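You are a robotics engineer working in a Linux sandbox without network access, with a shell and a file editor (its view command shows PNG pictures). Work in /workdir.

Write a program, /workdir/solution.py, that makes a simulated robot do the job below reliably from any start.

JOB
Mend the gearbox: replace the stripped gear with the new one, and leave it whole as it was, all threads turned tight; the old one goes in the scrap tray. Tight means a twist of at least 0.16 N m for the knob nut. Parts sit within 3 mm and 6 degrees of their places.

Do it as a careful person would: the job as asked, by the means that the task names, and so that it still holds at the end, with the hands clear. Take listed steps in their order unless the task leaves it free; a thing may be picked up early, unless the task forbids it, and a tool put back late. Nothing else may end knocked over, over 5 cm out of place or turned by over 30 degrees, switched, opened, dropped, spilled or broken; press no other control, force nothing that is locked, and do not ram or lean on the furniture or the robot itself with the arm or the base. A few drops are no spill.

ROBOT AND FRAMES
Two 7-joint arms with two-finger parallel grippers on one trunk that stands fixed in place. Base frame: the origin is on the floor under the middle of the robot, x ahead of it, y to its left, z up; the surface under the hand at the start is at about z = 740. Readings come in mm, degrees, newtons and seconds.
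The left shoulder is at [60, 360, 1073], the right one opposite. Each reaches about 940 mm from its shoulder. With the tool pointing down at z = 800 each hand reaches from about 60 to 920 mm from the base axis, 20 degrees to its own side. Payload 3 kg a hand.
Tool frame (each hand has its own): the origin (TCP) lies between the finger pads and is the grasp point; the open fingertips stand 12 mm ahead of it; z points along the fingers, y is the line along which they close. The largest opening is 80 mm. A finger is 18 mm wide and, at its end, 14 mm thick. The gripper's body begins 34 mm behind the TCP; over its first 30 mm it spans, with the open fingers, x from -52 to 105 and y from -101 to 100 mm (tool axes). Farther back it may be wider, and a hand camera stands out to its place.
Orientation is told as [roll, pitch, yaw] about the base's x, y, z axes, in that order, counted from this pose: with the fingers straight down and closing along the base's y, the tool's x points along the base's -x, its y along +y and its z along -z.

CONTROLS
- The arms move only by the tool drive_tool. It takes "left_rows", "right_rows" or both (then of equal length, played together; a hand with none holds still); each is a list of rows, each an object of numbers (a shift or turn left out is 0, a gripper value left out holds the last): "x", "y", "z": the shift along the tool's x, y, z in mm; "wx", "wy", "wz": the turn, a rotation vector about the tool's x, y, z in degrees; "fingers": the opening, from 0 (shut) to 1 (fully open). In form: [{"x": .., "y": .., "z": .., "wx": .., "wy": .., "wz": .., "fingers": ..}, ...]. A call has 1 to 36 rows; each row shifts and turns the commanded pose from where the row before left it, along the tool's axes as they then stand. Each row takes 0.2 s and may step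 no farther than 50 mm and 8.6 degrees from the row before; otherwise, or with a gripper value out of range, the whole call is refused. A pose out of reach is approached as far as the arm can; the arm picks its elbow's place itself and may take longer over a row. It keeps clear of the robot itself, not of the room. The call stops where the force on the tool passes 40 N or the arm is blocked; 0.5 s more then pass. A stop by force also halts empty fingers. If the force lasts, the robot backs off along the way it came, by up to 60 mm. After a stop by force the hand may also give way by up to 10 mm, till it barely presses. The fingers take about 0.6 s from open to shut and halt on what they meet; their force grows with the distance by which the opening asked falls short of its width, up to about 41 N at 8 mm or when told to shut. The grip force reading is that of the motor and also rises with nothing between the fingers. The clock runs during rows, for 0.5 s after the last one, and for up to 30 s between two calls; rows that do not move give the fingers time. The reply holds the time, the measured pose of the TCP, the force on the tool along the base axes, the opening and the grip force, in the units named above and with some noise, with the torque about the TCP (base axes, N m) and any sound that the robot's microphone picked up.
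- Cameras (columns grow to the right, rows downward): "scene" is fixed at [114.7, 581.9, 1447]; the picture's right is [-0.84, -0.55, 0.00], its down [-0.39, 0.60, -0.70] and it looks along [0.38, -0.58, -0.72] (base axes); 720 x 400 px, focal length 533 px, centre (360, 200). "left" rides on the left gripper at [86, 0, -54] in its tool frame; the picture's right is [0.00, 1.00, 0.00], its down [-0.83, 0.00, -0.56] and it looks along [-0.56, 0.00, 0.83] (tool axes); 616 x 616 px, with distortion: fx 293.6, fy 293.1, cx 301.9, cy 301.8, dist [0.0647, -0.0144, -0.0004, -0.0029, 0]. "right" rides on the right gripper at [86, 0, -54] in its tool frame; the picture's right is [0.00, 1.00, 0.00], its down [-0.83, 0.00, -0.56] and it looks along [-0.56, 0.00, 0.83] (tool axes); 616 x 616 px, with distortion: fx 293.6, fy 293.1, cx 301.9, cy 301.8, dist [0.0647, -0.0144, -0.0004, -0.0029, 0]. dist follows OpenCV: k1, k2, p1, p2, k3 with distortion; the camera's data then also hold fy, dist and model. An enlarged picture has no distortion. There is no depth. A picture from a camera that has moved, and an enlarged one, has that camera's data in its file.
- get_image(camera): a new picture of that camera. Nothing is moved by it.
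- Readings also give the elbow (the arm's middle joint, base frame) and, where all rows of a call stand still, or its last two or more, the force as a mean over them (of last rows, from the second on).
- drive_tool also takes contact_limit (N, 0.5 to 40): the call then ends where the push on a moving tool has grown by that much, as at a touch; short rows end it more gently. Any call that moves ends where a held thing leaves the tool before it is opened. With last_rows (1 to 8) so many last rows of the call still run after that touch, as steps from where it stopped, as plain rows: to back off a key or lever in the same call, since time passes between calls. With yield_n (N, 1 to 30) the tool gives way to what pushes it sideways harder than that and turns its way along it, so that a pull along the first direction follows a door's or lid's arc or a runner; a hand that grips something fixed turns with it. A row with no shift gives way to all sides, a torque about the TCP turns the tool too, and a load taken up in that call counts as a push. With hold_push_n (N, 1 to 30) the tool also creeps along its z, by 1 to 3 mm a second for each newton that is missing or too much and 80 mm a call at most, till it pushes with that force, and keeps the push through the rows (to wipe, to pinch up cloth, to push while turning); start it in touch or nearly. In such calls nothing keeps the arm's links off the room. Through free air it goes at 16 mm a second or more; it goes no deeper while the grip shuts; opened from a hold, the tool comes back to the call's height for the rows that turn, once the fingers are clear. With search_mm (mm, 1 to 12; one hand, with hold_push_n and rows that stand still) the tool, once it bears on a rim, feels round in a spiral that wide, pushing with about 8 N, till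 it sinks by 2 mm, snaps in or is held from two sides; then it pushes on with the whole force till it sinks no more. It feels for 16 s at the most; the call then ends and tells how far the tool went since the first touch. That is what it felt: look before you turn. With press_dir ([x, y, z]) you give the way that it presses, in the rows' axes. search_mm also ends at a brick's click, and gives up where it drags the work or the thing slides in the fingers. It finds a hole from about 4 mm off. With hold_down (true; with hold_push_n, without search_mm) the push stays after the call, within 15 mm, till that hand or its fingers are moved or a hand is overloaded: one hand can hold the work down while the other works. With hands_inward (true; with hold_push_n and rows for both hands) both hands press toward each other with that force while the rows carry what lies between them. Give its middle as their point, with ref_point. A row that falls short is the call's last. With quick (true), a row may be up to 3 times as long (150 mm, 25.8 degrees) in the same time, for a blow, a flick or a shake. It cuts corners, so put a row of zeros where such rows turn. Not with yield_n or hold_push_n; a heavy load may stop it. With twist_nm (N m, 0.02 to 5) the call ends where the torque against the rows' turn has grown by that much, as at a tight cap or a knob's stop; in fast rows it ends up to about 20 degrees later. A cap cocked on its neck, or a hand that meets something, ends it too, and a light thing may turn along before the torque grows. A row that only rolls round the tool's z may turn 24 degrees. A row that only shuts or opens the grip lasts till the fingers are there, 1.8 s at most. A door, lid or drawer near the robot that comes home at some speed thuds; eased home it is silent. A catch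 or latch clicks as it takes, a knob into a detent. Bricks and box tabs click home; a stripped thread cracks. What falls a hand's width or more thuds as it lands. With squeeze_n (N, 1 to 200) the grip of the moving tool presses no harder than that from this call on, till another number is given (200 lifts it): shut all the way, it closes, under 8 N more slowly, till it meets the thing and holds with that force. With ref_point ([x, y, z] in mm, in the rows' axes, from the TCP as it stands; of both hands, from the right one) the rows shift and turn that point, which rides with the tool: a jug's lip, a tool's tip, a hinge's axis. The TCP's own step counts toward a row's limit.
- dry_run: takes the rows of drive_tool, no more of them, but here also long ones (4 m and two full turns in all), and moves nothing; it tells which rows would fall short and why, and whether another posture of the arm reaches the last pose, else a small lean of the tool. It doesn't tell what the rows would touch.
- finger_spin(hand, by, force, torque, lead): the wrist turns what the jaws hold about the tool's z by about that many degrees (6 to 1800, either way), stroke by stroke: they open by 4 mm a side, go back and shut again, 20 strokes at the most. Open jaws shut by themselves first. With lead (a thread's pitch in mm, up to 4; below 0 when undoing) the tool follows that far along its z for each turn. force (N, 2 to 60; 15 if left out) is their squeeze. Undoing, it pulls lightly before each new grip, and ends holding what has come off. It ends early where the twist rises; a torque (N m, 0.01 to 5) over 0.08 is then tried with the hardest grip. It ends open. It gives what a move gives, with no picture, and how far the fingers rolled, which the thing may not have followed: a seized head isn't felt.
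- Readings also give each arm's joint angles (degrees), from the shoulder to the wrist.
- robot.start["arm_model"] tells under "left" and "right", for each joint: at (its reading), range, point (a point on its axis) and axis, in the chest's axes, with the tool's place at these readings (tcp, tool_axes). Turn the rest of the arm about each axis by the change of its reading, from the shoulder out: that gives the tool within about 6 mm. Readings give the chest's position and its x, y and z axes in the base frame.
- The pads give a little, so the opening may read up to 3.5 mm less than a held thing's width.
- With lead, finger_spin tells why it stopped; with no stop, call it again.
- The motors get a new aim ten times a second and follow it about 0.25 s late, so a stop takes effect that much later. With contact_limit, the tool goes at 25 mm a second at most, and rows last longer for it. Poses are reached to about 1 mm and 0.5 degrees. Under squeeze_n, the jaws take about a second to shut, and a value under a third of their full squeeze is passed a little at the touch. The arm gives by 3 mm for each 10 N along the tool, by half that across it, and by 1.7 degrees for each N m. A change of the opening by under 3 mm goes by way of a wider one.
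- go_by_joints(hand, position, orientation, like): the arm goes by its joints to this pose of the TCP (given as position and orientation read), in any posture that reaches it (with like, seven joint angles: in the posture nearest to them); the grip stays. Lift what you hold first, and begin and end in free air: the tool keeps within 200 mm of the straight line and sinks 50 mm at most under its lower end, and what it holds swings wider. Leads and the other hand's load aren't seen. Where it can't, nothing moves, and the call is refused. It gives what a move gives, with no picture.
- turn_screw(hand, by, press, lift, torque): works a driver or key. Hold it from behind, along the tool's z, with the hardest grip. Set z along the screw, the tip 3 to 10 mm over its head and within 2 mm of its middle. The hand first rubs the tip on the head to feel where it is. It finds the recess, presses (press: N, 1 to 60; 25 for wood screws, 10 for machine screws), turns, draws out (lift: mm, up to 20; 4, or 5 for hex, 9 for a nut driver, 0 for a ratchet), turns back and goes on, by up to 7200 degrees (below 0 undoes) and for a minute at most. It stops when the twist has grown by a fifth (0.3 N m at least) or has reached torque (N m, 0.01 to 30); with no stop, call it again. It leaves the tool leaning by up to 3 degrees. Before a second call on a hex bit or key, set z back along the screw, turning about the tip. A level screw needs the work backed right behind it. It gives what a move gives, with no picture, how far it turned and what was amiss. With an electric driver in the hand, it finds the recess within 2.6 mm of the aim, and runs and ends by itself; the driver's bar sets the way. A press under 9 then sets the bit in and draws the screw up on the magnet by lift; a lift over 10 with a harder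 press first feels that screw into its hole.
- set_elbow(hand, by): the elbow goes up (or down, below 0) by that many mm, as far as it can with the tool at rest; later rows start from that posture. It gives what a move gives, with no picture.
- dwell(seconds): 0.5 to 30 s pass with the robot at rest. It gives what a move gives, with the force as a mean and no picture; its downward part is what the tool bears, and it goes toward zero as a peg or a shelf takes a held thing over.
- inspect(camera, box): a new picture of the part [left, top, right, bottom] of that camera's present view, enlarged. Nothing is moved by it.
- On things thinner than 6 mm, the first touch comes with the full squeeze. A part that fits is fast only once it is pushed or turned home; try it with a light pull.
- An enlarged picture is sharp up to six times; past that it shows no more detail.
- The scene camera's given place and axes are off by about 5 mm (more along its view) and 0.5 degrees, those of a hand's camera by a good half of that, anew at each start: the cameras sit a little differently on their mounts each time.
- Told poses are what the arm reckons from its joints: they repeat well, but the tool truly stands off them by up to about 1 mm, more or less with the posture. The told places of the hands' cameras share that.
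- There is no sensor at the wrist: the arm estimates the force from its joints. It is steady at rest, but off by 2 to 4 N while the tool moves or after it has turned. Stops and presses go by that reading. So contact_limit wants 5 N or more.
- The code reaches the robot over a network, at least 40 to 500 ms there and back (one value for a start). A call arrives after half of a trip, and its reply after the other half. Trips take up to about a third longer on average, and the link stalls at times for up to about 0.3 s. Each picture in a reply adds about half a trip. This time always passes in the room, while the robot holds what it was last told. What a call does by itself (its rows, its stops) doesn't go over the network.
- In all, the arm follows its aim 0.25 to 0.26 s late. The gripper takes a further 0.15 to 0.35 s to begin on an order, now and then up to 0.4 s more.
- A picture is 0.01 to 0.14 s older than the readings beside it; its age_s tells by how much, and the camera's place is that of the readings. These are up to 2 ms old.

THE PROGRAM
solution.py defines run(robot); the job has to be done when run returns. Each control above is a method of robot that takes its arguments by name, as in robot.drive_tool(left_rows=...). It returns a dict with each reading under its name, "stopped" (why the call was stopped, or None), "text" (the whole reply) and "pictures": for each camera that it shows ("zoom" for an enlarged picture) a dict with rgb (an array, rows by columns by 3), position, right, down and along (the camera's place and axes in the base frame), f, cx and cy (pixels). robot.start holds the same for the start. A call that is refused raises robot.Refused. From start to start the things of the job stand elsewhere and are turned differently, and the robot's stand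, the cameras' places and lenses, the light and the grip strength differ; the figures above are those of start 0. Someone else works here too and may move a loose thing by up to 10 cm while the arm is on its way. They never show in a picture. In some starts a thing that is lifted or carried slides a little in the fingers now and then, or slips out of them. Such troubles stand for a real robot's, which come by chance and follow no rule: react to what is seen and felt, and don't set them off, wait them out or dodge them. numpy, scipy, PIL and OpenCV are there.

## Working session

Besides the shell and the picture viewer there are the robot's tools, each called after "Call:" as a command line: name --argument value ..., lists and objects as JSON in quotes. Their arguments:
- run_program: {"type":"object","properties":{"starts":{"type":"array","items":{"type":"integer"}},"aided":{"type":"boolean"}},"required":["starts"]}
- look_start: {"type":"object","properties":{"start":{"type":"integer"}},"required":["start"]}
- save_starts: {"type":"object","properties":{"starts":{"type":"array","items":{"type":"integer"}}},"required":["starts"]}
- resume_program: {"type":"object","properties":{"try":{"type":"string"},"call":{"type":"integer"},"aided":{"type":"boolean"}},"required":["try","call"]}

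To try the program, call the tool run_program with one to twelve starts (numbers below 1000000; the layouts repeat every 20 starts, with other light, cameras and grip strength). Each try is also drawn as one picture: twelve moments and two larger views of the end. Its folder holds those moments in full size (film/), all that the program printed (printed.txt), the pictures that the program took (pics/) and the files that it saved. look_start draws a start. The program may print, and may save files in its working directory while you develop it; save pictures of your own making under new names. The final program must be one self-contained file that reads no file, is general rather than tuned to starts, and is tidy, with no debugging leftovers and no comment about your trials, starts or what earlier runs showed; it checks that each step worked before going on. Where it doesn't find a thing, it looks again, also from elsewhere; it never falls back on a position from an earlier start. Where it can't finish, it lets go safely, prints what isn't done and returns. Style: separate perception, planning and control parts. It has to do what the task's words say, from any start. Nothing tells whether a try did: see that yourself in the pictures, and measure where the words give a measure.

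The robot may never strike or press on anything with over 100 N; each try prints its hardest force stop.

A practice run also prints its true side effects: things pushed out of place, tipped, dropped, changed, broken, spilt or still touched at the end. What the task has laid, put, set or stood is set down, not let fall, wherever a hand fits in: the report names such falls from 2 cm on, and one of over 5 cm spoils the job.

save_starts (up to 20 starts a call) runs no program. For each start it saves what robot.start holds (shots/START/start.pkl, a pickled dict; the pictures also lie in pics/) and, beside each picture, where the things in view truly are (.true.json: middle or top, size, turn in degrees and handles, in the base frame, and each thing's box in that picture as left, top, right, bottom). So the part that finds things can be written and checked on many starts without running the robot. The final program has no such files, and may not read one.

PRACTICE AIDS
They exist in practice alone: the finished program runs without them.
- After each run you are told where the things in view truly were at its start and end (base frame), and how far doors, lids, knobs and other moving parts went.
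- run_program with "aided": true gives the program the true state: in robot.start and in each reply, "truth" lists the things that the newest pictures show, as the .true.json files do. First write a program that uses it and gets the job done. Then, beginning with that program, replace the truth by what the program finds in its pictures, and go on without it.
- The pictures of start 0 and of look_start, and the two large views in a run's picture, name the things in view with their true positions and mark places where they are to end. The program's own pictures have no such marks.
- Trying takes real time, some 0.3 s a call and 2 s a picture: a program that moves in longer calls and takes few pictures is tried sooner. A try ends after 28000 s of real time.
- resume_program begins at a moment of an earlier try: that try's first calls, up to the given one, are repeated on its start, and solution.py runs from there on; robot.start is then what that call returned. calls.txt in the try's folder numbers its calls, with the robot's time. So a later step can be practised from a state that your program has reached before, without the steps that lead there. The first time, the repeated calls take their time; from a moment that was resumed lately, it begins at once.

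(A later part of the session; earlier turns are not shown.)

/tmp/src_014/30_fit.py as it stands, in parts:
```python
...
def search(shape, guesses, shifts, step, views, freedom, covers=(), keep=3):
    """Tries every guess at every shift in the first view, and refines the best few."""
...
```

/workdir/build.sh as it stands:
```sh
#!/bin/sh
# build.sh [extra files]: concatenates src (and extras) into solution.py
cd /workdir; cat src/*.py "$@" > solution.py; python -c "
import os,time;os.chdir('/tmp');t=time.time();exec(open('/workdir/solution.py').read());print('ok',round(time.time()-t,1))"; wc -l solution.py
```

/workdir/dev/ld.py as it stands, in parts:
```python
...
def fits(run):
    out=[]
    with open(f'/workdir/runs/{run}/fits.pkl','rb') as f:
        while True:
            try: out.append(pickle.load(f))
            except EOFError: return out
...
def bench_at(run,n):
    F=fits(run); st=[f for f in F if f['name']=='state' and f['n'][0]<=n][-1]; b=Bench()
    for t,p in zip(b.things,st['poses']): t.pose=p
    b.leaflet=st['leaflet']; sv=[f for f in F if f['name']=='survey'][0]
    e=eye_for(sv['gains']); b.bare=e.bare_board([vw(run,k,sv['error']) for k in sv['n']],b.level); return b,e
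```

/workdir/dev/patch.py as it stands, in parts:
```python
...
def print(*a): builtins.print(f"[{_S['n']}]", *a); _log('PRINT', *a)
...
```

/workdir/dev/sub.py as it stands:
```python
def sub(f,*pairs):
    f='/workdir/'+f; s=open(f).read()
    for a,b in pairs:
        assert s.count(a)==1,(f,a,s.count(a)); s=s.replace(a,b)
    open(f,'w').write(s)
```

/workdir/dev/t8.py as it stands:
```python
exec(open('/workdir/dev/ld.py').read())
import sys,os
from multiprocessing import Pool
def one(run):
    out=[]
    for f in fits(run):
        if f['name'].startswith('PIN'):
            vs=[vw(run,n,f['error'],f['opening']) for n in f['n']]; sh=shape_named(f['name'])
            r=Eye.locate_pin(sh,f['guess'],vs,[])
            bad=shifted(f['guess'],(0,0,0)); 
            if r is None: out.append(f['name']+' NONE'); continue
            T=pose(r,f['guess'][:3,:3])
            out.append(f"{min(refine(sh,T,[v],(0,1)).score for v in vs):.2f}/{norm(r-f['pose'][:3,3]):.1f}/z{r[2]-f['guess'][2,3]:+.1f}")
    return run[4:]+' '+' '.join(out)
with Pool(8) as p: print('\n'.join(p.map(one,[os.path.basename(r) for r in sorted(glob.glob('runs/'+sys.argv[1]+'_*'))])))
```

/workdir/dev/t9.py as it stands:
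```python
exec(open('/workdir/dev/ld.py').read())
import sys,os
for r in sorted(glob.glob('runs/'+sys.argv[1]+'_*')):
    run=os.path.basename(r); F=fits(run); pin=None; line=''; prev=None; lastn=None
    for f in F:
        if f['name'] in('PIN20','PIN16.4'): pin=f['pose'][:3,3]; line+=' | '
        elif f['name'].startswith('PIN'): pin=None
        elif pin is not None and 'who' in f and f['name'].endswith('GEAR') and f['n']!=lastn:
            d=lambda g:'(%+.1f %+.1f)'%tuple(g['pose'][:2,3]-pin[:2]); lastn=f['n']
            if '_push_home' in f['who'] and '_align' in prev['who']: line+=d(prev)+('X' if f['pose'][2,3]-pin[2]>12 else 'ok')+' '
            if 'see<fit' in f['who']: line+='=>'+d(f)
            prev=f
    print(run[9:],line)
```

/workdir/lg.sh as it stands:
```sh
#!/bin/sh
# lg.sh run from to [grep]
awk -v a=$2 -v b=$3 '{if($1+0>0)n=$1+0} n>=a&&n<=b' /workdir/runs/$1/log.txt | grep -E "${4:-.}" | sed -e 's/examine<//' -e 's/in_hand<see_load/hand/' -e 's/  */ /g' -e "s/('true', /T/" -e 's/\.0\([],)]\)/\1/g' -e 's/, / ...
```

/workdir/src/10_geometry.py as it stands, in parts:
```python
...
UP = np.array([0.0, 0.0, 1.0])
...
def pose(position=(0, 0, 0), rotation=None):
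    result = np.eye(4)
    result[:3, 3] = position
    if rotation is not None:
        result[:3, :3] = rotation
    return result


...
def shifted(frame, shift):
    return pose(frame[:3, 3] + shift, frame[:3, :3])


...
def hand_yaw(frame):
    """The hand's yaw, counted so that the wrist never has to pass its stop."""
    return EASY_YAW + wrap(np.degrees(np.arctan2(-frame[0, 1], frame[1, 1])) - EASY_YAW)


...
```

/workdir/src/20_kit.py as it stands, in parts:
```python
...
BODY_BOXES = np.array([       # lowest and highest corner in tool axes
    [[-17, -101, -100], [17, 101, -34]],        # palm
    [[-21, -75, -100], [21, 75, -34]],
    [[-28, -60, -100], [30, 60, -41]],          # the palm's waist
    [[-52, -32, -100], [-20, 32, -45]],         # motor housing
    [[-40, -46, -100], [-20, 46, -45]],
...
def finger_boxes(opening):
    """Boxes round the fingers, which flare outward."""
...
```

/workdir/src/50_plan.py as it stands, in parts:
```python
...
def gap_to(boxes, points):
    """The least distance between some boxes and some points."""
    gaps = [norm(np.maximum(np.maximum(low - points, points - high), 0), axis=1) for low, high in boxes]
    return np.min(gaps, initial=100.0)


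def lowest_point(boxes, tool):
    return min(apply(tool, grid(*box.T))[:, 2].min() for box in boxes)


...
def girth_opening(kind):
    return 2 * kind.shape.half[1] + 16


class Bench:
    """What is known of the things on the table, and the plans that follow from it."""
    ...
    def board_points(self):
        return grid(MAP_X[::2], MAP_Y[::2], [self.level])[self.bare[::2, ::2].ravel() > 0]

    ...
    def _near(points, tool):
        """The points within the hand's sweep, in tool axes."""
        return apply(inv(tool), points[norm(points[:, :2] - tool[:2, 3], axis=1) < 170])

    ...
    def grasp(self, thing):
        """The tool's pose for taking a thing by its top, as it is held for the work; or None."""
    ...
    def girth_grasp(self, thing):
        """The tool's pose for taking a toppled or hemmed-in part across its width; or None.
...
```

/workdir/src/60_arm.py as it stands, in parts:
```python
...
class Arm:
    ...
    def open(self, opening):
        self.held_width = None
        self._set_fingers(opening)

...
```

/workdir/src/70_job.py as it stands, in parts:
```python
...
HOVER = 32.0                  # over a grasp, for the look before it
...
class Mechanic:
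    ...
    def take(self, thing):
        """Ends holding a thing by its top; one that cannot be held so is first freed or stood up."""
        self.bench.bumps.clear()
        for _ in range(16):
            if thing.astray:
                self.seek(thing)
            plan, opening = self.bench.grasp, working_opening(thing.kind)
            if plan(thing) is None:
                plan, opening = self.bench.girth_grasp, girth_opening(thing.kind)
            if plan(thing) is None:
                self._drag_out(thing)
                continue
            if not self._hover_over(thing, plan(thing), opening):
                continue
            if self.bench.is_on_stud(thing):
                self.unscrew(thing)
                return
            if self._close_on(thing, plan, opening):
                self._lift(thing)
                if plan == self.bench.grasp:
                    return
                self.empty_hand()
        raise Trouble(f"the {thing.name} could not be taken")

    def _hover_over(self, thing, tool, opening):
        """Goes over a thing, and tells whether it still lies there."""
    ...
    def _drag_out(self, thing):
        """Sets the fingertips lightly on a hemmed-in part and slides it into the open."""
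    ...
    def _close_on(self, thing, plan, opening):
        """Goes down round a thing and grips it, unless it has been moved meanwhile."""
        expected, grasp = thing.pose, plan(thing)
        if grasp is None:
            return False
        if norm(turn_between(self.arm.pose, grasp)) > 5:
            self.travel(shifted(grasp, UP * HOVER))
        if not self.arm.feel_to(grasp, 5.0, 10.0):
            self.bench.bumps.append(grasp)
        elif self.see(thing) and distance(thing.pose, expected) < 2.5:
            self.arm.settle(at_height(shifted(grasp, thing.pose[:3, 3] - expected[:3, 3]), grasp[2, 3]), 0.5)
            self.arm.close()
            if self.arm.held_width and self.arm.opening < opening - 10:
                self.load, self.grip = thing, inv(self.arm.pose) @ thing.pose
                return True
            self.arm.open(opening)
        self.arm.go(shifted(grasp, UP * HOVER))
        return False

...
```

```bash
cd /workdir; W=150 ./lg.sh 023_start4 23 30; cat > /tmp/a.py <<'E'
exec(open('/workdir/dev/ld.py').read())
def d(T): return None if T is None else (T[:3,3].round(1).tolist(), round(hand_yaw(T)), T[:3,2].round(2).tolist())
b,e=bench_at('014_start4',153); t=b.nuts[1]; t.pose=[f for f in fits('023_start4') if f['n']==[26]][-1]['pose']; print(t.pose[:3,2],b.level)
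B=b.board_points(); n=B[np.abs(B[:,1]-44)<30]; print('board x max',np.unique(n[:,0])[-8:]); L=b.leaflet; n=L[(np.abs(L[:,1]-44)<8)&(L[:,2]<750)]; print(n)
orig=Bench._roomiest
def dbg(s,options,points,opening,floor=-np.inf):
    f=finger_boxes(opening); R=[]
    for c,tool in options:
        near=s._near(points,tool); r=(8*(lowest_point(f,tool)-floor),lowest_point(BODY_BOXES,tool)-s.level,4*gap_to(f,s._near(B,tool)),4*gap_to(f,s._near(L,tool)),gap_to(BODY_BOXES,near)); R.append((min(r),np.round(r,1),d(tool)))
    for x in sorted(R,key=lambda x:-x[0])[:3]: print(x)
    print(len(R))
Bench._roomiest=dbg
b.grasp(t); b.girth_grasp(t)
E
python /tmp/a.py
```

```text
23 ANY NUT [587.09,43.34,742.34] y-18.0 t24.3 s0.91 cpu5.1 [([523,300,758],-157,0),([590,44,750],-57,24)]
24 go<travel<_hover_over [588.1,43.1,910.5] [-0.7,-16.1,10.5] F [1.8,3,-4.9] Tz -0.58 w 42.0 g 0.1 
25 go<travel<_hover_over [586.4,43.8,797.5] [-1.1,-16.2,10.6] F [2.6,2.8,-5.9] Tz -0.64 w 42.0 g 0.0 
26 FIT see<_hover_over NUT [587.39,43.12,741.76] y-17.9 t24.4 s0.76 T[590,44,750],-57,24)
27 go<travel<_hover_over [586.3,44.3,820.2] [-1.1,-16.1,10.6] F [2.3,2.8,-5.3] Tz -0.63 w 42.0 g 0.1 
28 go<travel<_hover_over [594.2,44.1,820.5] [0.1,-23.8,15.1] F [1.3,2.3,-5] Tz -0.78 w 0.0 g 31.3 
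29 go<travel<_hover_over [592.3,44.5,808] [0.1,-23.8,15.1] F [0.8,2.6,-4.6] Tz -0.76 w 0.0 g 32.1 
30 FIT see<_hover_over NUT [587.48,42.76,741.77] y-18.0 t24.3 s0.79 T[590,44,750],-57,24)
[0.4  0.09 0.91] 749.1139057167825
board x max [548. 552. 556. 560. 564. 568. 572. 576.]
[[605.98  43.53 739.11]
 [608.02  43.38 745.11]
 [606.54  51.51 739.11]
 [608.57  51.37 745.11]]
(np.float64(0.0), array([ 8.2, 32.9, 32.5, 11.2,  0. ]), ([594.7, 44.8, 758.4], -179, [-0.07, -0.09, -0.99]))
(np.float64(0.0), array([ 0.3, 13.2,  0. ,  0. ,  0. ]), ([594.0, 44.6, 756.7], -165, [-0.34, -0.07, -0.94]))
(np.float64(0.0), array([ 7.1, 22.2,  0. ,  0. ,  0. ]), ([594.2, 44.6, 757.2], -165, [-0.28, -0.06, -0.96]))
306
(np.float64(0.02228443426508875), array([76.1, 39.5,  2.2, 14.5,  0. ]), ([588.3, 43.7, 765.4], 10, [0.21, 0.02, -0.98]))
(np.float64(0.0), array([ 1.2, 11.9, 46.2,  0. ,  0. ]), ([595.6, 47.8, 765.7], -225, [-0.27, -0.24, -0.93]))
(np.float64(0.0), array([ 3.9, 14.2, 45.9,  0. ,  0. ]), ([596.3, 46.7, 765.8], -215, [-0.3, -0.17, -0.94]))
5704
```

```bash
cd /workdir; grep -E "^(1|2|24|25|33|200|400) t" runs/023_start4/log.txt | sed -e 's/ w .* J / J /' | cut -c1-170; python - <<'E'
exec(open('dev/sub.py').read())
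sub('src/70_job.py',('''        if grasp is None:
            return False
''','''        if grasp is None:
            grasp = shifted(self.arm.pose, -UP * HOVER)
'''),
('''            if plan(thing) is None:
                plan, opening = self.bench.girth_grasp, girth_opening(thing.kind)
            if plan(thing) is None:
                self._drag_out(thing)
                continue
            if not self._hover_over(thing, plan(thing), opening):
''','''            if plan(thing) is None:
                plan, opening = self.bench.girth_grasp, girth_opening(thing.kind)
            grasp = plan(thing)
            if grasp is None:
                self._drag_out(thing)
            if grasp is None or not self._hover_over(thing, grasp, opening):
'''))
E
python dev/mkresume.py 014_start4 153 3 2; ./build.sh dev/patch.py dev/resume.py
```

```text
1 t245.2/519 go<travel<_search_round [464.6, 69.9, 958.8] [0.1, -0.1, 175.4] F [2.6, 1.0, 1.4] Tz 0.2 J 4,1,31,136,0,43,-149  
2 t248.4/523 go<travel<_search_round [465.1, 164.3, 959.2] [0.2, 0.1, -90.0] F [2.5, 0.4, -1.0] Tz -0.26 J -2,-8,28,145,5,42,-68  
24 t280.4/591 go<travel<_hover_over [588.1, 43.1, 910.5] [-0.7, -16.1, 10.5] F [1.8, 3.0, -4.9] Tz -0.58 J 29,20,3,121,-24,28,62  
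25 t281.8/593 go<travel<_hover_over [586.4, 43.8, 797.5] [-1.1, -16.2, 10.6] F [2.6, 2.8, -5.9] Tz -0.64 J 33,34,-3,119,-30,16,70  
33 t306.5/639 feel_to<_drag_out<take [558.4, 44.7, 776.1] [-0.1, -24.2, 14.9] F [0.5, 0.3, -1.7] Tz -0.12 J 52,36,-20,123,-44,10,94  
400 t918.6/1683 feel_to<_drag_out<take [594.2, 45.2, 782.1] [0.2, -24.1, 15.0] F [0.4, 0.4, 0.1] Tz 0.01 J 72,46,-36,119,24,10,40  
[0] ok 0.6
1971 solution.py
```

Call:
resume_program --try "014_start4" --call 153 --aided true

```text
start 4: the program ran to its end; ended at 385 s after 95 calls; force stops 0; side effects: none; picture: runs/024_start4/film.png
truly, at the start (base frame, mm): blue gear middle [463.0, 174.0, 789.0], turned -90.0 degrees; new gear middle [469.0, 359.0, 759.0], turned 168.0 degrees; orange gear middle [463.0, 114.0, 812.0], turned -90.0 degrees; gearbox cover middle [463.0, 150.0, 813.0], turned -90.0 degrees; knob nut middle [463.0, 230.0, 824.0], turned -90.0 degrees; knob nut middle [463.0, 70.0, 824.0], turned -90.0 degrees; stripped gear middle [463.0, 145.0, 799.0], turned -90.0 degrees; scrap tray top [478.0, -85.0, 754.0], turned -90.0 degrees; scrap tray middle [478.0, -85.0, 763.0], turned -90.0 degrees; gearbox base middle [463.0, 150.0, 786.0], turned -90.0 degrees; gearbox repair board middle [428.0, 150.0, 751.0], turned -90.0 degrees; gearbox leaflet middle [705.0, 76.0, 873.0], turned -94.0 degrees
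truly, at the end (base frame, mm): blue gear middle [463.0, 174.0, 789.0], turned -90.0 degrees; new gear middle [469.0, 359.0, 759.0], turned 168.0 degrees; orange gear middle [463.0, 114.0, 812.0], turned -89.0 degrees; gearbox cover middle [463.0, 150.0, 813.0], turned -90.0 degrees; knob nut middle [523.0, 300.0, 758.0], turned -157.0 degrees; knob nut middle [388.0, 15.0, 758.0], turned -157.0 degrees; stripped gear middle [463.0, 145.0, 799.0], turned -89.0 degrees; scrap tray top [478.0, -85.0, 754.0], turned -90.0 degrees; scrap tray middle [478.0, -85.0, 763.0], turned -90.0 degrees; gearbox base middle [463.0, 150.0, 786.0], turned -90.0 degrees; gearbox repair board middle [428.0, 150.0, 751.0], turned -90.0 degrees; gearbox leaflet middle [705.0, 76.0, 873.0], turned -94.0 degrees; black patch lead middle [549.0, -593.0, 743.0]; black patch plug middle [649.0, -548.0, 746.0], turned -90.0 degrees; black patch plug middle [649.0, -638.0, 746.0], turned -90.0 degrees; red patch lead middle [549.0, -738.0, 743.0]
[92] The gearbox is mended, and the stripped gear lies in the scrap tray.
```

```bash
cd /workdir; W=150 ./lg.sh 024_start4 23 50 "_drag_out|FIT examine<see|hand|STOP|close|unwind"
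```

```text
26 FIT see<_hover_over NUT [587.49,42.99,741.75] y-48.1 t24.4 s0.77 T[590,44,750],-57,24)
27 feel_to<_drag_out<take [592.6,45.8,781.2] [0.1,-23.8,15.1] F [0.8,1.9,1] Tz -0.19 w 0.0 g 28.5 
28 feel_to<_drag_out<take [593.8,44.5,777] [0.3,-24.3,15] F [-0.4,0.1,-0.5] Tz 0.12 w 0.0 g 27.6 
29 feel_to<_drag_out<take [558.4,45.2,776.9] [-0.1,-23.9,14.7] F [0.8,1.2,-0.5] Tz -0.1 w 0.0 g 27.9 
30 go<rise<_drag_out [558.1,44.6,808.9] [0,-23.8,14.7] F [-0.8,-0.1,0] Tz -0.01 w 0.0 g 27.8 
```

```bash
cd /workdir; ./build.sh dev/patch.py; cp -r src /tmp/src_025
```

```text
[0] ok 0.6
1954 solution.py
```

Call:
run_program --starts '[40,41,42,43,44,45,46,47,48,49]'

```text
start 40: the program ran to its end; ended at 735 s after 466 calls; force stops 0; side effects: none; picture: runs/025_start40/film.png
truly, at the start (base frame, mm): blue gear middle [463.0, 124.0, 789.0], turned -90.0 degrees; new gear middle [401.0, 326.0, 759.0], turned -96.0 degrees; orange gear middle [463.0, 64.0, 812.0], turned -90.0 degrees; gearbox cover middle [463.0, 100.0, 813.0], turned -90.0 degrees; knob nut middle [463.0, 180.0, 824.0], turned -90.0 degrees; knob nut middle [463.0, 20.0, 824.0], turned -90.0 degrees; stripped gear middle [463.0, 95.0, 799.0], turned -90.0 degrees; scrap tray top [478.0, -135.0, 754.0], turned -90.0 degrees; scrap tray middle [478.0, -135.0, 763.0], turned -90.0 degrees; gearbox leaflet middle [699.0, 63.0, 873.0], turned -89.0 degrees; gearbox base middle [463.0, 100.0, 786.0], turned -90.0 degrees; controller leaflet middle [932.0, -205.0, 873.0], turned -90.0 degrees; gearbox repair board middle [428.0, 100.0, 751.0], turned -90.0 degrees
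truly, at the end (base frame, mm): blue gear middle [463.0, 123.0, 789.0], turned -90.0 degrees; new gear middle [463.0, 94.0, 799.0], turned -97.0 degrees; orange gear middle [462.0, 63.0, 812.0], turned -92.0 degrees; gearbox cover middle [462.0, 100.0, 813.0], turned -90.0 degrees; knob nut middle [463.0, 179.0, 824.0], turned -114.0 degrees; knob nut middle [462.0, 19.0, 824.0], turned -114.0 degrees; stripped gear middle [479.0, -136.0, 763.0], turned -90.0 degrees; scrap tray top [478.0, -135.0, 754.0], turned -90.0 degrees; gearbox base middle [463.0, 99.0, 786.0], turned -90.0 degrees; gearbox repair board middle [428.0, 100.0, 751.0], turned -90.0 degrees; gearbox leaflet middle [699.0, 63.0, 873.0], turned -89.0 degrees; scrap tray middle [478.0, -135.0, 763.0], turned -90.0 degrees; black patch lead middle [548.0, -643.0, 743.0]; black patch plug middle [649.0, -598.0, 746.0], turned -90.0 degrees
[371] knob nut: tight at 0.65 N m
[454] knob nut: tight at 0.47 N m
[464] The gearbox is mended, and the stripped gear lies in the scrap tray.

start 41: the program ran to its end; ended at 637 s after 439 calls; force stops 0; side effects: none; picture: runs/025_start41/film.png
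truly, at the start (base frame, mm): blue gear middle [513.0, 124.0, 789.0], turned -90.0 degrees; new gear middle [485.0, 324.0, 759.0], turned -132.0 degrees; orange gear middle [513.0, 64.0, 812.0], turned -90.0 degrees; gearbox cover middle [513.0, 100.0, 813.0], turned -90.0 degrees; knob nut middle [513.0, 180.0, 824.0], turned -90.0 degrees; knob nut middle [513.0, 20.0, 824.0], turned -90.0 degrees; stripped gear middle [513.0, 95.0, 799.0], turned -90.0 degrees; scrap tray top [513.0, -71.0, 754.0], turned -8.0 degrees; scrap tray middle [513.0, -71.0, 763.0], turned -8.0 degrees; gearbox leaflet middle [764.0, 85.0, 873.0], turned -92.0 degrees; gearbox base middle [513.0, 100.0, 786.0], turned -90.0 degrees
truly, at the end (base frame, mm): blue gear middle [513.0, 124.0, 789.0], turned -91.0 degrees; new gear middle [513.0, 95.0, 799.0], turned -132.0 degrees; orange gear middle [513.0, 64.0, 812.0], turned -91.0 degrees; gearbox cover middle [512.0, 100.0, 813.0], turned -90.0 degrees; knob nut middle [513.0, 180.0, 824.0], turned -108.0 degrees; knob nut middle [513.0, 20.0, 824.0], turned -104.0 degrees; stripped gear middle [513.0, -70.0, 763.0], turned -60.0 degrees; scrap tray top [513.0, -71.0, 754.0], turned -8.0 degrees; gearbox base middle [513.0, 100.0, 786.0], turned -90.0 degrees; gearbox repair board middle [478.0, 100.0, 751.0], turned -90.0 degrees; gearbox leaflet middle [764.0, 85.0, 873.0], turned -92.0 degrees; scrap tray middle [513.0, -71.0, 763.0], turned -8.0 degrees; black patch lead middle [598.0, -643.0, 743.0]
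[361] knob nut: tight at 0.79 N m
[427] knob nut: tight at 0.46 N m
[437] The gearbox is mended, and the stripped gear lies in the scrap tray.

start 42: the program ran to its end; ended at 652 s after 453 calls; force stops 0; side effects: none; picture: runs/025_start42/film.png
truly, at the start (base frame, mm): blue gear middle [463.0, 124.0, 789.0], turned -90.0 degrees; new gear middle [466.0, 307.0, 759.0], turned 30.0 degrees; orange gear middle [463.0, 64.0, 812.0], turned -90.0 degrees; gearbox cover middle [463.0, 100.0, 813.0], turned -90.0 degrees; knob nut middle [463.0, 180.0, 824.0], turned -90.0 degrees; knob nut middle [463.0, 20.0, 824.0], turned -90.0 degrees; stripped gear middle [463.0, 95.0, 799.0], turned -90.0 degrees; scrap tray top [478.0, -135.0, 754.0], turned -90.0 degrees; scrap tray middle [478.0, -135.0, 763.0], turned -90.0 degrees; gearbox leaflet middle [704.0, 105.0, 873.0], turned -93.0 degrees; gearbox base middle [463.0, 100.0, 786.0], turned -90.0 degrees; controller leaflet middle [932.0, -205.0, 873.0], turned -90.0 degrees; gearbox repair board middle [428.0, 100.0, 751.0], turned -90.0 degrees
truly, at the end (base frame, mm): blue gear middle [463.0, 124.0, 789.0], turned -90.0 degrees; new gear middle [463.0, 95.0, 799.0], turned 28.0 degrees; orange gear middle [463.0, 64.0, 812.0], turned -90.0 degrees; gearbox cover middle [463.0, 100.0, 813.0], turned -90.0 degrees; knob nut middle [463.0, 180.0, 824.0], turned -3.0 degrees; knob nut middle [463.0, 20.0, 824.0], turned -12.0 degrees; stripped gear middle [478.0, -135.0, 763.0], turned -90.0 degrees; scrap tray top [478.0, -135.0, 754.0], turned -90.0 degrees; gearbox base middle [463.0, 100.0, 786.0], turned -90.0 degrees; gearbox repair board middle [428.0, 100.0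, 751.0], turned -90.0 degrees; gearbox leaflet middle [704.0, 105.0, 873.0], turned -93.0 degrees; scrap tray middle [478.0, -135.0, 763.0], turned -90.0 degrees; black patch lead middle [548.0, -643.0, 743.0]; black patch plug middle [649.0, -598.0, 746.0], turned -90.0 degrees
[371] knob nut: tight at 0.37 N m
[441] knob nut: tight at 0.25 N m
[451] The gearbox is mended, and the stripped gear lies in the scrap tray.

start 43: the program ran to its end; ended at 675 s after 456 calls; force stops 0; side effects: none; picture: runs/025_start43/film.png
truly, at the start (base frame, mm): blue gear middle [463.0, 124.0, 789.0], turned -90.0 degrees; new gear middle [378.0, 214.0, 759.0], turned 122.0 degrees; orange gear middle [463.0, 64.0, 812.0], turned -90.0 degrees; gearbox cover middle [463.0, 100.0, 813.0], turned -90.0 degrees; knob nut middle [463.0, 180.0, 824.0], turned -90.0 degrees; knob nut middle [463.0, 20.0, 824.0], turned -90.0 degrees; stripped gear middle [463.0, 95.0, 799.0], turned -90.0 degrees; scrap tray top [478.0, -135.0, 754.0], turned -90.0 degrees; scrap tray middle [478.0, -135.0, 763.0], turned -90.0 degrees; gearbox leaflet middle [705.0, 72.0, 873.0], turned -87.0 degrees; gearbox base middle [463.0, 100.0, 786.0], turned -90.0 degrees; cup leaflet middle [932.0, 410.0, 873.0], turned -90.0 degrees; gearbox repair board middle [428.0, 100.0, 751.0], turned -90.0 degrees
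truly, at the end (base frame, mm): blue gear middle [463.0, 123.0, 789.0], turned -90.0 degrees; new gear middle [463.0, 94.0, 799.0], turned 95.0 degrees; orange gear middle [462.0, 63.0, 812.0], turned -93.0 degrees; gearbox cover middle [462.0, 99.0, 813.0], turned -90.0 degrees; knob nut middle [463.0, 179.0, 824.0], turned -27.0 degrees; knob nut middle [462.0, 19.0, 824.0], turned -30.0 degrees; stripped gear middle [478.0, -136.0, 763.0], turned -93.0 degrees; scrap tray top [478.0, -136.0, 754.0], turned -90.0 degrees; gearbox base middle [463.0, 99.0, 786.0], turned -90.0 degrees; gearbox repair board middle [428.0, 99.0, 751.0], turned -90.0 degrees; gearbox leaflet middle [705.0, 72.0, 873.0], turned -87.0 degrees; scrap tray middle [478.0, -136.0, 763.0], turned -90.0 degrees; black patch lead middle [548.0, -643.0, 743.0]; black patch plug middle [649.0, -598.0, 746.0], turned -90.0 degrees
[378] knob nut: tight at 0.57 N m
[444] knob nut: tight at 0.43 N m
[454] The gearbox is mended, and the stripped gear lies in the scrap tray.

start 44: the program ran to its end; ended at 638 s after 442 calls; force stops 0; side effects: none; picture: runs/025_start44/film.png
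truly, at the start (base frame, mm): blue gear middle [463.0, 174.0, 789.0], turned -90.0 degrees; new gear middle [469.0, 359.0, 759.0], turned 168.0 degrees; orange gear middle [463.0, 114.0, 812.0], turned -90.0 degrees; gearbox cover middle [463.0, 150.0, 813.0], turned -90.0 degrees; knob nut middle [463.0, 230.0, 824.0], turned -90.0 degrees; knob nut middle [463.0, 70.0, 824.0], turned -90.0 degrees; stripped gear middle [463.0, 145.0, 799.0], turned -90.0 degrees; scrap tray top [478.0, -85.0, 754.0], turned -90.0 degrees; scrap tray middle [478.0, -85.0, 763.0], turned -90.0 degrees; gearbox leaflet middle [705.0, 75.0, 873.0], turned -94.0 degrees; gearbox base middle [463.0, 150.0, 786.0], turned -90.0 degrees; gearbox repair board middle [428.0, 150.0, 751.0], turned -90.0 degrees
truly, at the end (base frame, mm): blue gear middle [463.0, 175.0, 789.0], turned -90.0 degrees; new gear middle [463.0, 146.0, 799.0], turned 167.0 degrees; orange gear middle [463.0, 115.0, 812.0], turned -91.0 degrees; gearbox cover middle [463.0, 151.0, 813.0], turned -90.0 degrees; knob nut middle [463.0, 231.0, 824.0], turned -15.0 degrees; knob nut middle [463.0, 71.0, 824.0], turned 10.0 degrees; stripped gear middle [477.0, -85.0, 763.0], turned -90.0 degrees; scrap tray top [478.0, -85.0, 754.0], turned -90.0 degrees; gearbox base middle [463.0, 151.0, 786.0], turned -90.0 degrees; gearbox repair board middle [428.0, 150.0, 751.0], turned -90.0 degrees; gearbox leaflet middle [705.0, 75.0, 873.0], turned -94.0 degrees; scrap tray middle [478.0, -85.0, 763.0], turned -90.0 degrees; black patch lead middle [548.0, -593.0, 743.0]; black patch plug middle [649.0, -548.0, 746.0], turned -90.0 degrees; black patch plug middle [649.0, -638.0, 746.0], turned -90.0 degrees; red patch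 lead middle [548.0, -738.0, 743.0]
[364] knob nut: tight at 0.37 N m
[430] knob nut: tight at 0.31 N m
[440] The gearbox is mended, and the stripped gear lies in the scrap tray.

start 45: the program ran to its end; ended at 759 s after 455 calls; force stops 0; side effects: none; picture: runs/025_start45/film.png
truly, at the start (base frame, mm): blue gear middle [463.0, 124.0, 789.0], turned -90.0 degrees; new gear middle [567.0, 205.0, 759.0], turned -145.0 degrees; orange gear middle [463.0, 64.0, 812.0], turned -90.0 degrees; gearbox cover middle [463.0, 100.0, 813.0], turned -90.0 degrees; knob nut middle [463.0, 180.0, 824.0], turned -90.0 degrees; knob nut middle [463.0, 20.0, 824.0], turned -90.0 degrees; stripped gear middle [463.0, 95.0, 799.0], turned -90.0 degrees; scrap tray top [478.0, -135.0, 754.0], turned -90.0 degrees; scrap tray middle [478.0, -135.0, 763.0], turned -90.0 degrees; gearbox base middle [463.0, 100.0, 786.0], turned -90.0 degrees; gearbox leaflet middle [717.0, 127.0, 873.0], turned -92.0 degrees; gearbox repair board middle [428.0, 100.0, 751.0], turned -90.0 degrees
truly, at the end (base frame, mm): blue gear middle [463.0, 124.0, 789.0], turned -91.0 degrees; new gear middle [463.0, 95.0, 799.0], turned 155.0 degrees; orange gear middle [463.0, 65.0, 812.0], turned -92.0 degrees; gearbox cover middle [463.0, 101.0, 813.0], turned -90.0 degrees; knob nut middle [464.0, 180.0, 824.0], turned -5.0 degrees; knob nut middle [463.0, 20.0, 824.0], turned -4.0 degrees; stripped gear middle [479.0, -136.0, 763.0], turned -91.0 degrees; scrap tray top [478.0, -135.0, 754.0], turned -90.0 degrees; gearbox base middle [463.0, 100.0, 786.0], turned -90.0 degrees; gearbox repair board middle [428.0, 100.0, 751.0], turned -90.0 degrees; gearbox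 leaflet middle [717.0, 127.0, 873.0], turned -92.0 degrees; scrap tray middle [478.0, -135.0, 763.0], turned -90.0 degrees; black patch lead middle [548.0, -643.0, 743.0]; black patch plug middle [649.0, -598.0, 746.0], turned -90.0 degrees
[378] knob nut: tight at 0.40 N m
[443] knob nut: tight at 0.35 N m
[453] The gearbox is mended, and the stripped gear lies in the scrap tray.

start 46: the program ran to its end; ended at 872 s after 491 calls; force stops 0; side effects: none; picture: runs/025_start46/film.png
truly, at the start (base frame, mm): blue gear middle [463.0, 124.0, 789.0], turned -90.0 degrees; new gear middle [537.0, -19.0, 759.0], turned 116.0 degrees; orange gear middle [463.0, 64.0, 812.0], turned -90.0 degrees; gearbox cover middle [463.0, 100.0, 813.0], turned -90.0 degrees; knob nut middle [463.0, 180.0, 824.0], turned -90.0 degrees; knob nut middle [463.0, 20.0, 824.0], turned -90.0 degrees; stripped gear middle [463.0, 95.0, 799.0], turned -90.0 degrees; scrap tray top [478.0, -135.0, 754.0], turned -90.0 degrees; scrap tray middle [478.0, -135.0, 763.0], turned -90.0 degrees; gearbox leaflet middle [692.0, 72.0, 873.0], turned -90.0 degrees; gearbox base middle [463.0, 100.0, 786.0], turned -90.0 degrees; gearbox repair board middle [428.0, 100.0, 751.0], turned -90.0 degrees; controller leaflet middle [932.0, -205.0, 873.0], turned -90.0 degrees
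truly, at the end (base frame, mm): blue gear middle [463.0, 123.0, 789.0], turned -90.0 degrees; new gear middle [463.0, 94.0, 799.0], turned 11.0 degrees; orange gear middle [463.0, 63.0, 812.0], turned -90.0 degrees; gearbox cover middle [463.0, 99.0, 813.0], turned -90.0 degrees; knob nut middle [463.0, 179.0, 824.0], turned -29.0 degrees; knob nut middle [462.0, 19.0, 824.0], turned -51.0 degrees; stripped gear middle [479.0, -135.0, 763.0], turned -91.0 degrees; scrap tray top [478.0, -136.0, 754.0], turned -90.0 degrees; gearbox base middle [463.0, 99.0, 786.0], turned -90.0 degrees; gearbox repair board middle [428.0, 99.0, 751.0], turned -90.0 degrees; gearbox leaflet middle [692.0, 72.0, 873.0], turned -90.0 degrees; scrap tray middle [478.0, -136.0, 763.0], turned -90.0 degrees; black patch lead middle [548.0, -643.0, 743.0]; black patch plug middle [649.0, -598.0, 746.0], turned -90.0 degrees
[389] knob nut: tight at 0.36 N m
[479] knob nut: tight at 0.36 N m
[489] The gearbox is mended, and the stripped gear lies in the scrap tray.

start 47: the program ran to its end; ended at 807 s after 527 calls; force stops 0; side effects: none; picture: runs/025_start47/film.png
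truly, at the start (base frame, mm): blue gear middle [463.0, 224.0, 789.0], turned -90.0 degrees; new gear middle [448.0, 329.0, 759.0], turned -81.0 degrees; orange gear middle [463.0, 164.0, 812.0], turned -90.0 degrees; gearbox cover middle [463.0, 200.0, 813.0], turned -90.0 degrees; knob nut middle [463.0, 280.0, 824.0], turned -90.0 degrees; knob nut middle [463.0, 120.0, 824.0], turned -90.0 degrees; stripped gear middle [463.0, 195.0, 799.0], turned -90.0 degrees; scrap tray top [478.0, -35.0, 754.0], turned -90.0 degrees; scrap tray middle [478.0, -35.0, 763.0], turned -90.0 degrees; gearbox base middle [463.0, 200.0, 786.0], turned -90.0 degrees; gearbox repair board middle [428.0, 200.0, 751.0], turned -90.0 degrees; gearbox leaflet middle [703.0, 114.0, 873.0], turned -91.0 degrees
truly, at the end (base frame, mm): blue gear middle [463.0, 223.0, 789.0], turned -89.0 degrees; new gear middle [463.0, 194.0, 799.0], turned -76.0 degrees; orange gear middle [463.0, 163.0, 812.0], turned -93.0 degrees; gearbox cover middle [463.0, 199.0, 813.0], turned -90.0 degrees; knob nut middle [463.0, 279.0, 824.0], turned -11.0 degrees; knob nut middle [463.0, 119.0, 824.0], turned -27.0 degrees; stripped gear middle [479.0, -36.0, 763.0], turned -91.0 degrees; scrap tray top [478.0, -36.0, 754.0], turned -90.0 degrees; gearbox base middle [463.0, 199.0, 786.0], turned -90.0 degrees; gearbox repair board middle [428.0, 199.0, 751.0], turned -90.0 degrees; gearbox leaflet middle [703.0, 114.0, 873.0], turned -91.0 degrees; scrap tray middle [478.0, -36.0, 763.0], turned -90.0 degrees; black patch lead middle [549.0, -543.0, 743.0]; black patch plug middle [649.0, -498.0, 746.0], turned -90.0 degrees; red patch lead middle [549.0, -688.0, 743.0]; black patch plug middle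 [649.0, -588.0, 746.0], turned -90.0 degrees
[449] knob nut: tight at 0.54 N m
[515] knob nut: tight at 0.30 N m
[525] The gearbox is mended, and the stripped gear lies in the scrap tray.

start 48: the program ran to its end; ended at 632 s after 443 calls; force stops 0; side effects: none; picture: runs/025_start48/film.png
truly, at the start (base frame, mm): blue gear middle [563.0, 74.0, 789.0], turned -90.0 degrees; new gear middle [639.0, 43.0, 759.0], turned -117.0 degrees; orange gear middle [563.0, 14.0, 812.0], turned -90.0 degrees; gearbox cover middle [563.0, 50.0, 813.0], turned -90.0 degrees; knob nut middle [563.0, 130.0, 824.0], turned -90.0 degrees; knob nut middle [563.0, -30.0, 824.0], turned -90.0 degrees; stripped gear middle [563.0, 45.0, 799.0], turned -90.0 degrees; scrap tray top [578.0, -185.0, 754.0], turned -90.0 degrees; scrap tray middle [578.0, -185.0, 763.0], turned -90.0 degrees; gearbox base middle [563.0, 50.0, 786.0], turned -90.0 degrees; gearbox repair board middle [528.0, 50.0, 751.0], turned -90.0 degrees; gearbox leaflet middle [814.0, -46.0, 873.0], turned -88.0 degrees
truly, at the end (base frame, mm): blue gear middle [563.0, 75.0, 789.0], turned -90.0 degrees; new gear middle [563.0, 46.0, 799.0], turned 168.0 degrees; orange gear middle [563.0, 15.0, 812.0], turned -92.0 degrees; gearbox cover middle [563.0, 51.0, 813.0], turned -91.0 degrees; knob nut middle [564.0, 131.0, 824.0], turned -77.0 degrees; knob nut middle [563.0, -29.0, 824.0], turned -31.0 degrees; stripped gear middle [578.0, -185.0, 763.0], turned -91.0 degrees; scrap tray top [578.0, -185.0, 754.0], turned -90.0 degrees; gearbox base middle [563.0, 51.0, 786.0], turned -90.0 degrees; gearbox repair board middle [528.0, 50.0, 751.0], turned -90.0 degrees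; gearbox leaflet middle [814.0, -46.0, 873.0], turned -88.0 degrees; scrap tray middle [578.0, -185.0, 763.0], turned -90.0 degrees
[363] knob nut: tight at 0.43 N m
[431] knob nut: tight at 0.33 N m
[441] The gearbox is mended, and the stripped gear lies in the scrap tray.

start 49: the program ran to its end; ended at 821 s after 435 calls; force stops 0; side effects: none; picture: runs/025_start49/film.png
truly, at the start (base frame, mm): blue gear middle [463.0, 124.0, 789.0], turned -90.0 degrees; new gear middle [445.0, 229.0, 759.0], turned 95.0 degrees; orange gear middle [463.0, 64.0, 812.0], turned -90.0 degrees; gearbox cover middle [463.0, 100.0, 813.0], turned -90.0 degrees; knob nut middle [463.0, 180.0, 824.0], turned -90.0 degrees; knob nut middle [463.0, 20.0, 824.0], turned -90.0 degrees; stripped gear middle [463.0, 95.0, 799.0], turned -90.0 degrees; scrap tray top [478.0, -135.0, 754.0], turned -90.0 degrees; gearbox leaflet middle [706.0, 175.0, 873.0], turned -91.0 degrees; gearbox base middle [463.0, 100.0, 786.0], turned -90.0 degrees; scrap tray middle [478.0, -135.0, 763.0], turned -90.0 degrees; gearbox repair board middle [428.0, 100.0, 751.0], turned -90.0 degrees
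truly, at the end (base frame, mm): blue gear middle [463.0, 123.0, 789.0], turned -90.0 degrees; new gear middle [463.0, 94.0, 799.0], turned 95.0 degrees; orange gear middle [462.0, 63.0, 812.0], turned -89.0 degrees; gearbox cover middle [463.0, 99.0, 813.0], turned -90.0 degrees; knob nut middle [463.0, 179.0, 824.0], turned -43.0 degrees; knob nut middle [462.0, 19.0, 824.0], turned -22.0 degrees; stripped gear middle [478.0, -135.0, 763.0], turned -91.0 degrees; scrap tray top [478.0, -136.0, 754.0], turned -90.0 degrees; gearbox base middle [463.0, 99.0, 786.0], turned -90.0 degrees; gearbox repair board middle [428.0, 100.0, 751.0], turned -90.0 degrees; gearbox leaflet middle [706.0, 175.0, 873.0], turned -91.0 degrees; scrap tray middle [478.0, -136.0, 763.0], turned -90.0 degrees; black patch lead middle [548.0, -643.0, 743.0]; black patch plug middle [649.0, -598.0, 746.0], turned -90.0 degrees
[361] knob nut: tight at 0.34 N m
[423] knob nut: tight at 0.47 N m
[433] The gearbox is mended, and the stripped gear lies in the scrap tray.
```

```bash
cd /workdir; cat > dev/t11.py <<'E'
import sys,glob,re,numpy as np
for r in sorted(glob.glob('/workdir/runs/'+sys.argv[1]+'_*')):
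    L=open(r+'/log.txt').read().splitlines()
    marks=[int(l.split()[1]) for l in L if l.startswith('=====')]
    J=np.array([[int(a) for a in m.group(1).split(',')] for l in L if (m:=re.search(r' J ([-0-9,]+)',l))][3:])
    sc={}
    for l in L:
        m=re.search(r'FIT (\S+) (\w+) .* s(-?[0-9.]+) ',l)
        if m and 'spot' not in m.group(1): sc.setdefault(m.group(2)[:3],[]).append(float(m.group(3)))
    print(r.split('_')[-1],np.diff(marks).tolist(),'j3',J[:,2].min(),J[:,2].max(),'j5',J[:,4].min(),J[:,4].max(),'j6',J[:,5].min(),'unw',sum('unwind' in l for l in L)//2,'any',sum('ANY' in l for l in L),' '.join(f'{k}{min(v):.2f}' for k,v in sc.items()))
E
python dev/t11.py 025; python dev/t9.py 025; python dev/t8.py 025 | tail -12 | cut -c1-200
```

```text
start40 [21, 15, 55, 55, 17, 18, 20, 31, 35, 37, 68, 83] j3 -16 37 j5 -29 47 j6 2 unw 0 any 0 NUT0.80 COV0.72 ORA0.63 OLD0.56 TRA0.63 NEW0.59
start41 [20, 15, 55, 55, 18, 22, 21, 26, 28, 36, 66, 66] j3 0 46 j5 -36 34 j6 11 unw 0 any 0 NUT0.84 COV0.74 ORA0.60 OLD0.58 TRA0.80 NEW0.63
start42 [21, 15, 55, 55, 17, 18, 21, 32, 26, 39, 73, 70] j3 -9 48 j5 -37 46 j6 3 unw 0 any 0 NUT0.86 COV0.77 ORA0.61 OLD0.59 TRA0.78 NEW0.58
start43 [22, 14, 55, 55, 18, 18, 20, 33, 27, 36, 81, 66] j3 -15 49 j5 -36 45 j6 4 unw 0 any 0 NUT0.87 COV0.75 ORA0.61 OLD0.57 TRA0.80 NEW0.01
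start44 [21, 15, 55, 55, 20, 18, 20, 30, 27, 38, 66, 66] j3 -5 51 j5 -34 45 j6 3 unw 0 any 0 NUT0.86 COV0.77 ORA0.61 OLD0.58 TRA0.77 NEW0.61
start45 [21, 13, 55, 55, 20, 21, 19, 32, 32, 34, 77, 65] j3 -6 47 j5 -36 45 j6 7 unw 0 any 0 NUT0.86 COV0.77 ORA0.61 OLD0.59 TRA0.71 NEW0.61
start46 [22, 12, 55, 55, 18, 21, 19, 35, 33, 41, 79, 90] j3 -18 36 j5 -30 46 j6 4 unw 0 any 0 NUT0.77 COV0.37 ORA0.59 OLD0.54 TRA0.61 NEW0.56
start47 [25, 13, 55, 55, 18, 18, 22, 100, 31, 38, 75, 66] j3 -27 29 j5 -30 61 j6 -2 unw 0 any 0 NUT0.84 COV0.73 ORA0.63 OLD0.58 TRA0.74 NEW0.57
start48 [22, 13, 55, 55, 17, 18, 19, 26, 31, 39, 69, 68] j3 0 50 j5 -39 8 j6 18 unw 0 any 0 NUT0.84 COV0.75 ORA0.59 OLD0.57 TRA0.78 NEW0.53
start49 [21, 13, 55, 55, 17, 19, 20, 28, 27, 34, 73, 62] j3 -24 32 j5 -29 61 j6 5 unw 0 any 0 NUT0.81 COV0.77 ORA0.64 OLD0.57 TRA0.79 NEW0.59
40  | (-0.2 +0.3)ok =>(+0.1 +0.2) | (+0.6 +0.2)ok =>(+0.1 -0.1)
41  | (-0.1 -0.0)ok =>(+0.1 -0.1) | (+0.3 +0.2)ok =>(+0.0 -0.1)
42  | (-0.1 +0.2)X =>(+0.3 +0.7) | (+0.2 +0.1)ok =>(+0.4 +0.1)
43  | (-0.3 +0.1)ok =>(+0.5 +0.0) | (-0.1 +0.2)ok =>(+0.1 +0.0)
44  | (-0.2 -0.0)X =>(-0.4 -0.4) | (-0.2 +0.2)ok =>(-0.2 +0.1)
45  | (+0.1 -0.1)X =>(+0.1 -0.3) | (+0.1 -0.1)ok =>(+0.0 -0.2)
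46  | (+0.2 +0.1)X =>(+0.4 +0.0) | (-0.1 +0.4)X =>(+0.0 -0.2)
47  | (+0.4 -0.3)X (+0.2 +0.3)ok (+0.8 +0.2)X (+0.8 +0.6)ok =>(+0.7 +0.1) | (+0.4 -0.3)ok =>(+0.3 -0.1)
48  | (-0.2 -0.2)ok =>(+0.3 -0.1) | (+0.4 +0.3)ok =>(-0.2 +0.1)
49  | (-0.3 -0.1)ok =>(+0.3 -0.2) | (-0.0 -0.2)ok =>(+0.1 -0.2)
start40 0.84/0.0/z-0.3 0.85/0.0/z+0.0 0.78/0.0/z-0.5 0.80/0.0/z+0.2 0.74/0.0/z-0.1 0.77/0.0/z-0.4
start41 0.89/0.0/z+0.2 0.86/0.0/z+0.4 0.80/0.0/z+0.4 0.82/0.0/z-0.3 0.75/0.0/z+0.2 0.76/0.0/z-0.0
start42 0.90/0.0/z-0.4 0.88/0.0/z-0.2 0.85/0.0/z-0.1 0.80/0.0/z-0.7 0.78/0.0/z-0.6 0.79/0.0/z-0.0
start43 0.92/0.0/z+0.0 0.89/0.0/z+0.5 0.83/0.0/z-0.3 0.83/0.0/z+0.1 0.77/0.0/z-0.4 0.78/0.0/z+0.3
start44 0.86/0.0/z-0.4 0.88/0.0/z+0.2 0.82/0.0/z-0.4 0.83/0.0/z-0.1 0.76/0.0/z-0.7 0.77/0.0/z+0.1
start45 0.88/0.0/z+0.2 0.89/0.0/z+0.2 0.84/0.0/z-0.4 0.84/0.0/z-0.0 0.75/0.0/z-0.4 0.79/0.0/z-0.2
start46 0.81/0.0/z-0.0 0.81/0.0/z+0.2 0.72/0.0/z-0.2 0.77/0.0/z-0.5 0.70/0.0/z-0.5 0.72/0.0/z+0.1
start47 0.84/0.0/z-1.4 0.89/0.0/z+0.1 0.79/0.0/z-0.3 0.82/0.0/z+0.3 0.77/0.0/z-0.2 0.77/0.0/z-0.1
start48 0.89/0.0/z-0.2 0.89/0.0/z+0.8 0.85/0.0/z-0.4 0.84/0.0/z+0.5 0.78/0.0/z-0.4 0.79/0.0/z-0.5
start49 0.91/0.0/z+0.4 0.91/0.0/z+0.1 0.83/0.0/z-0.4 0.85/0.0/z-0.0 0.75/0.0/z-0.3 0.79/0.0/z-0.1
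```

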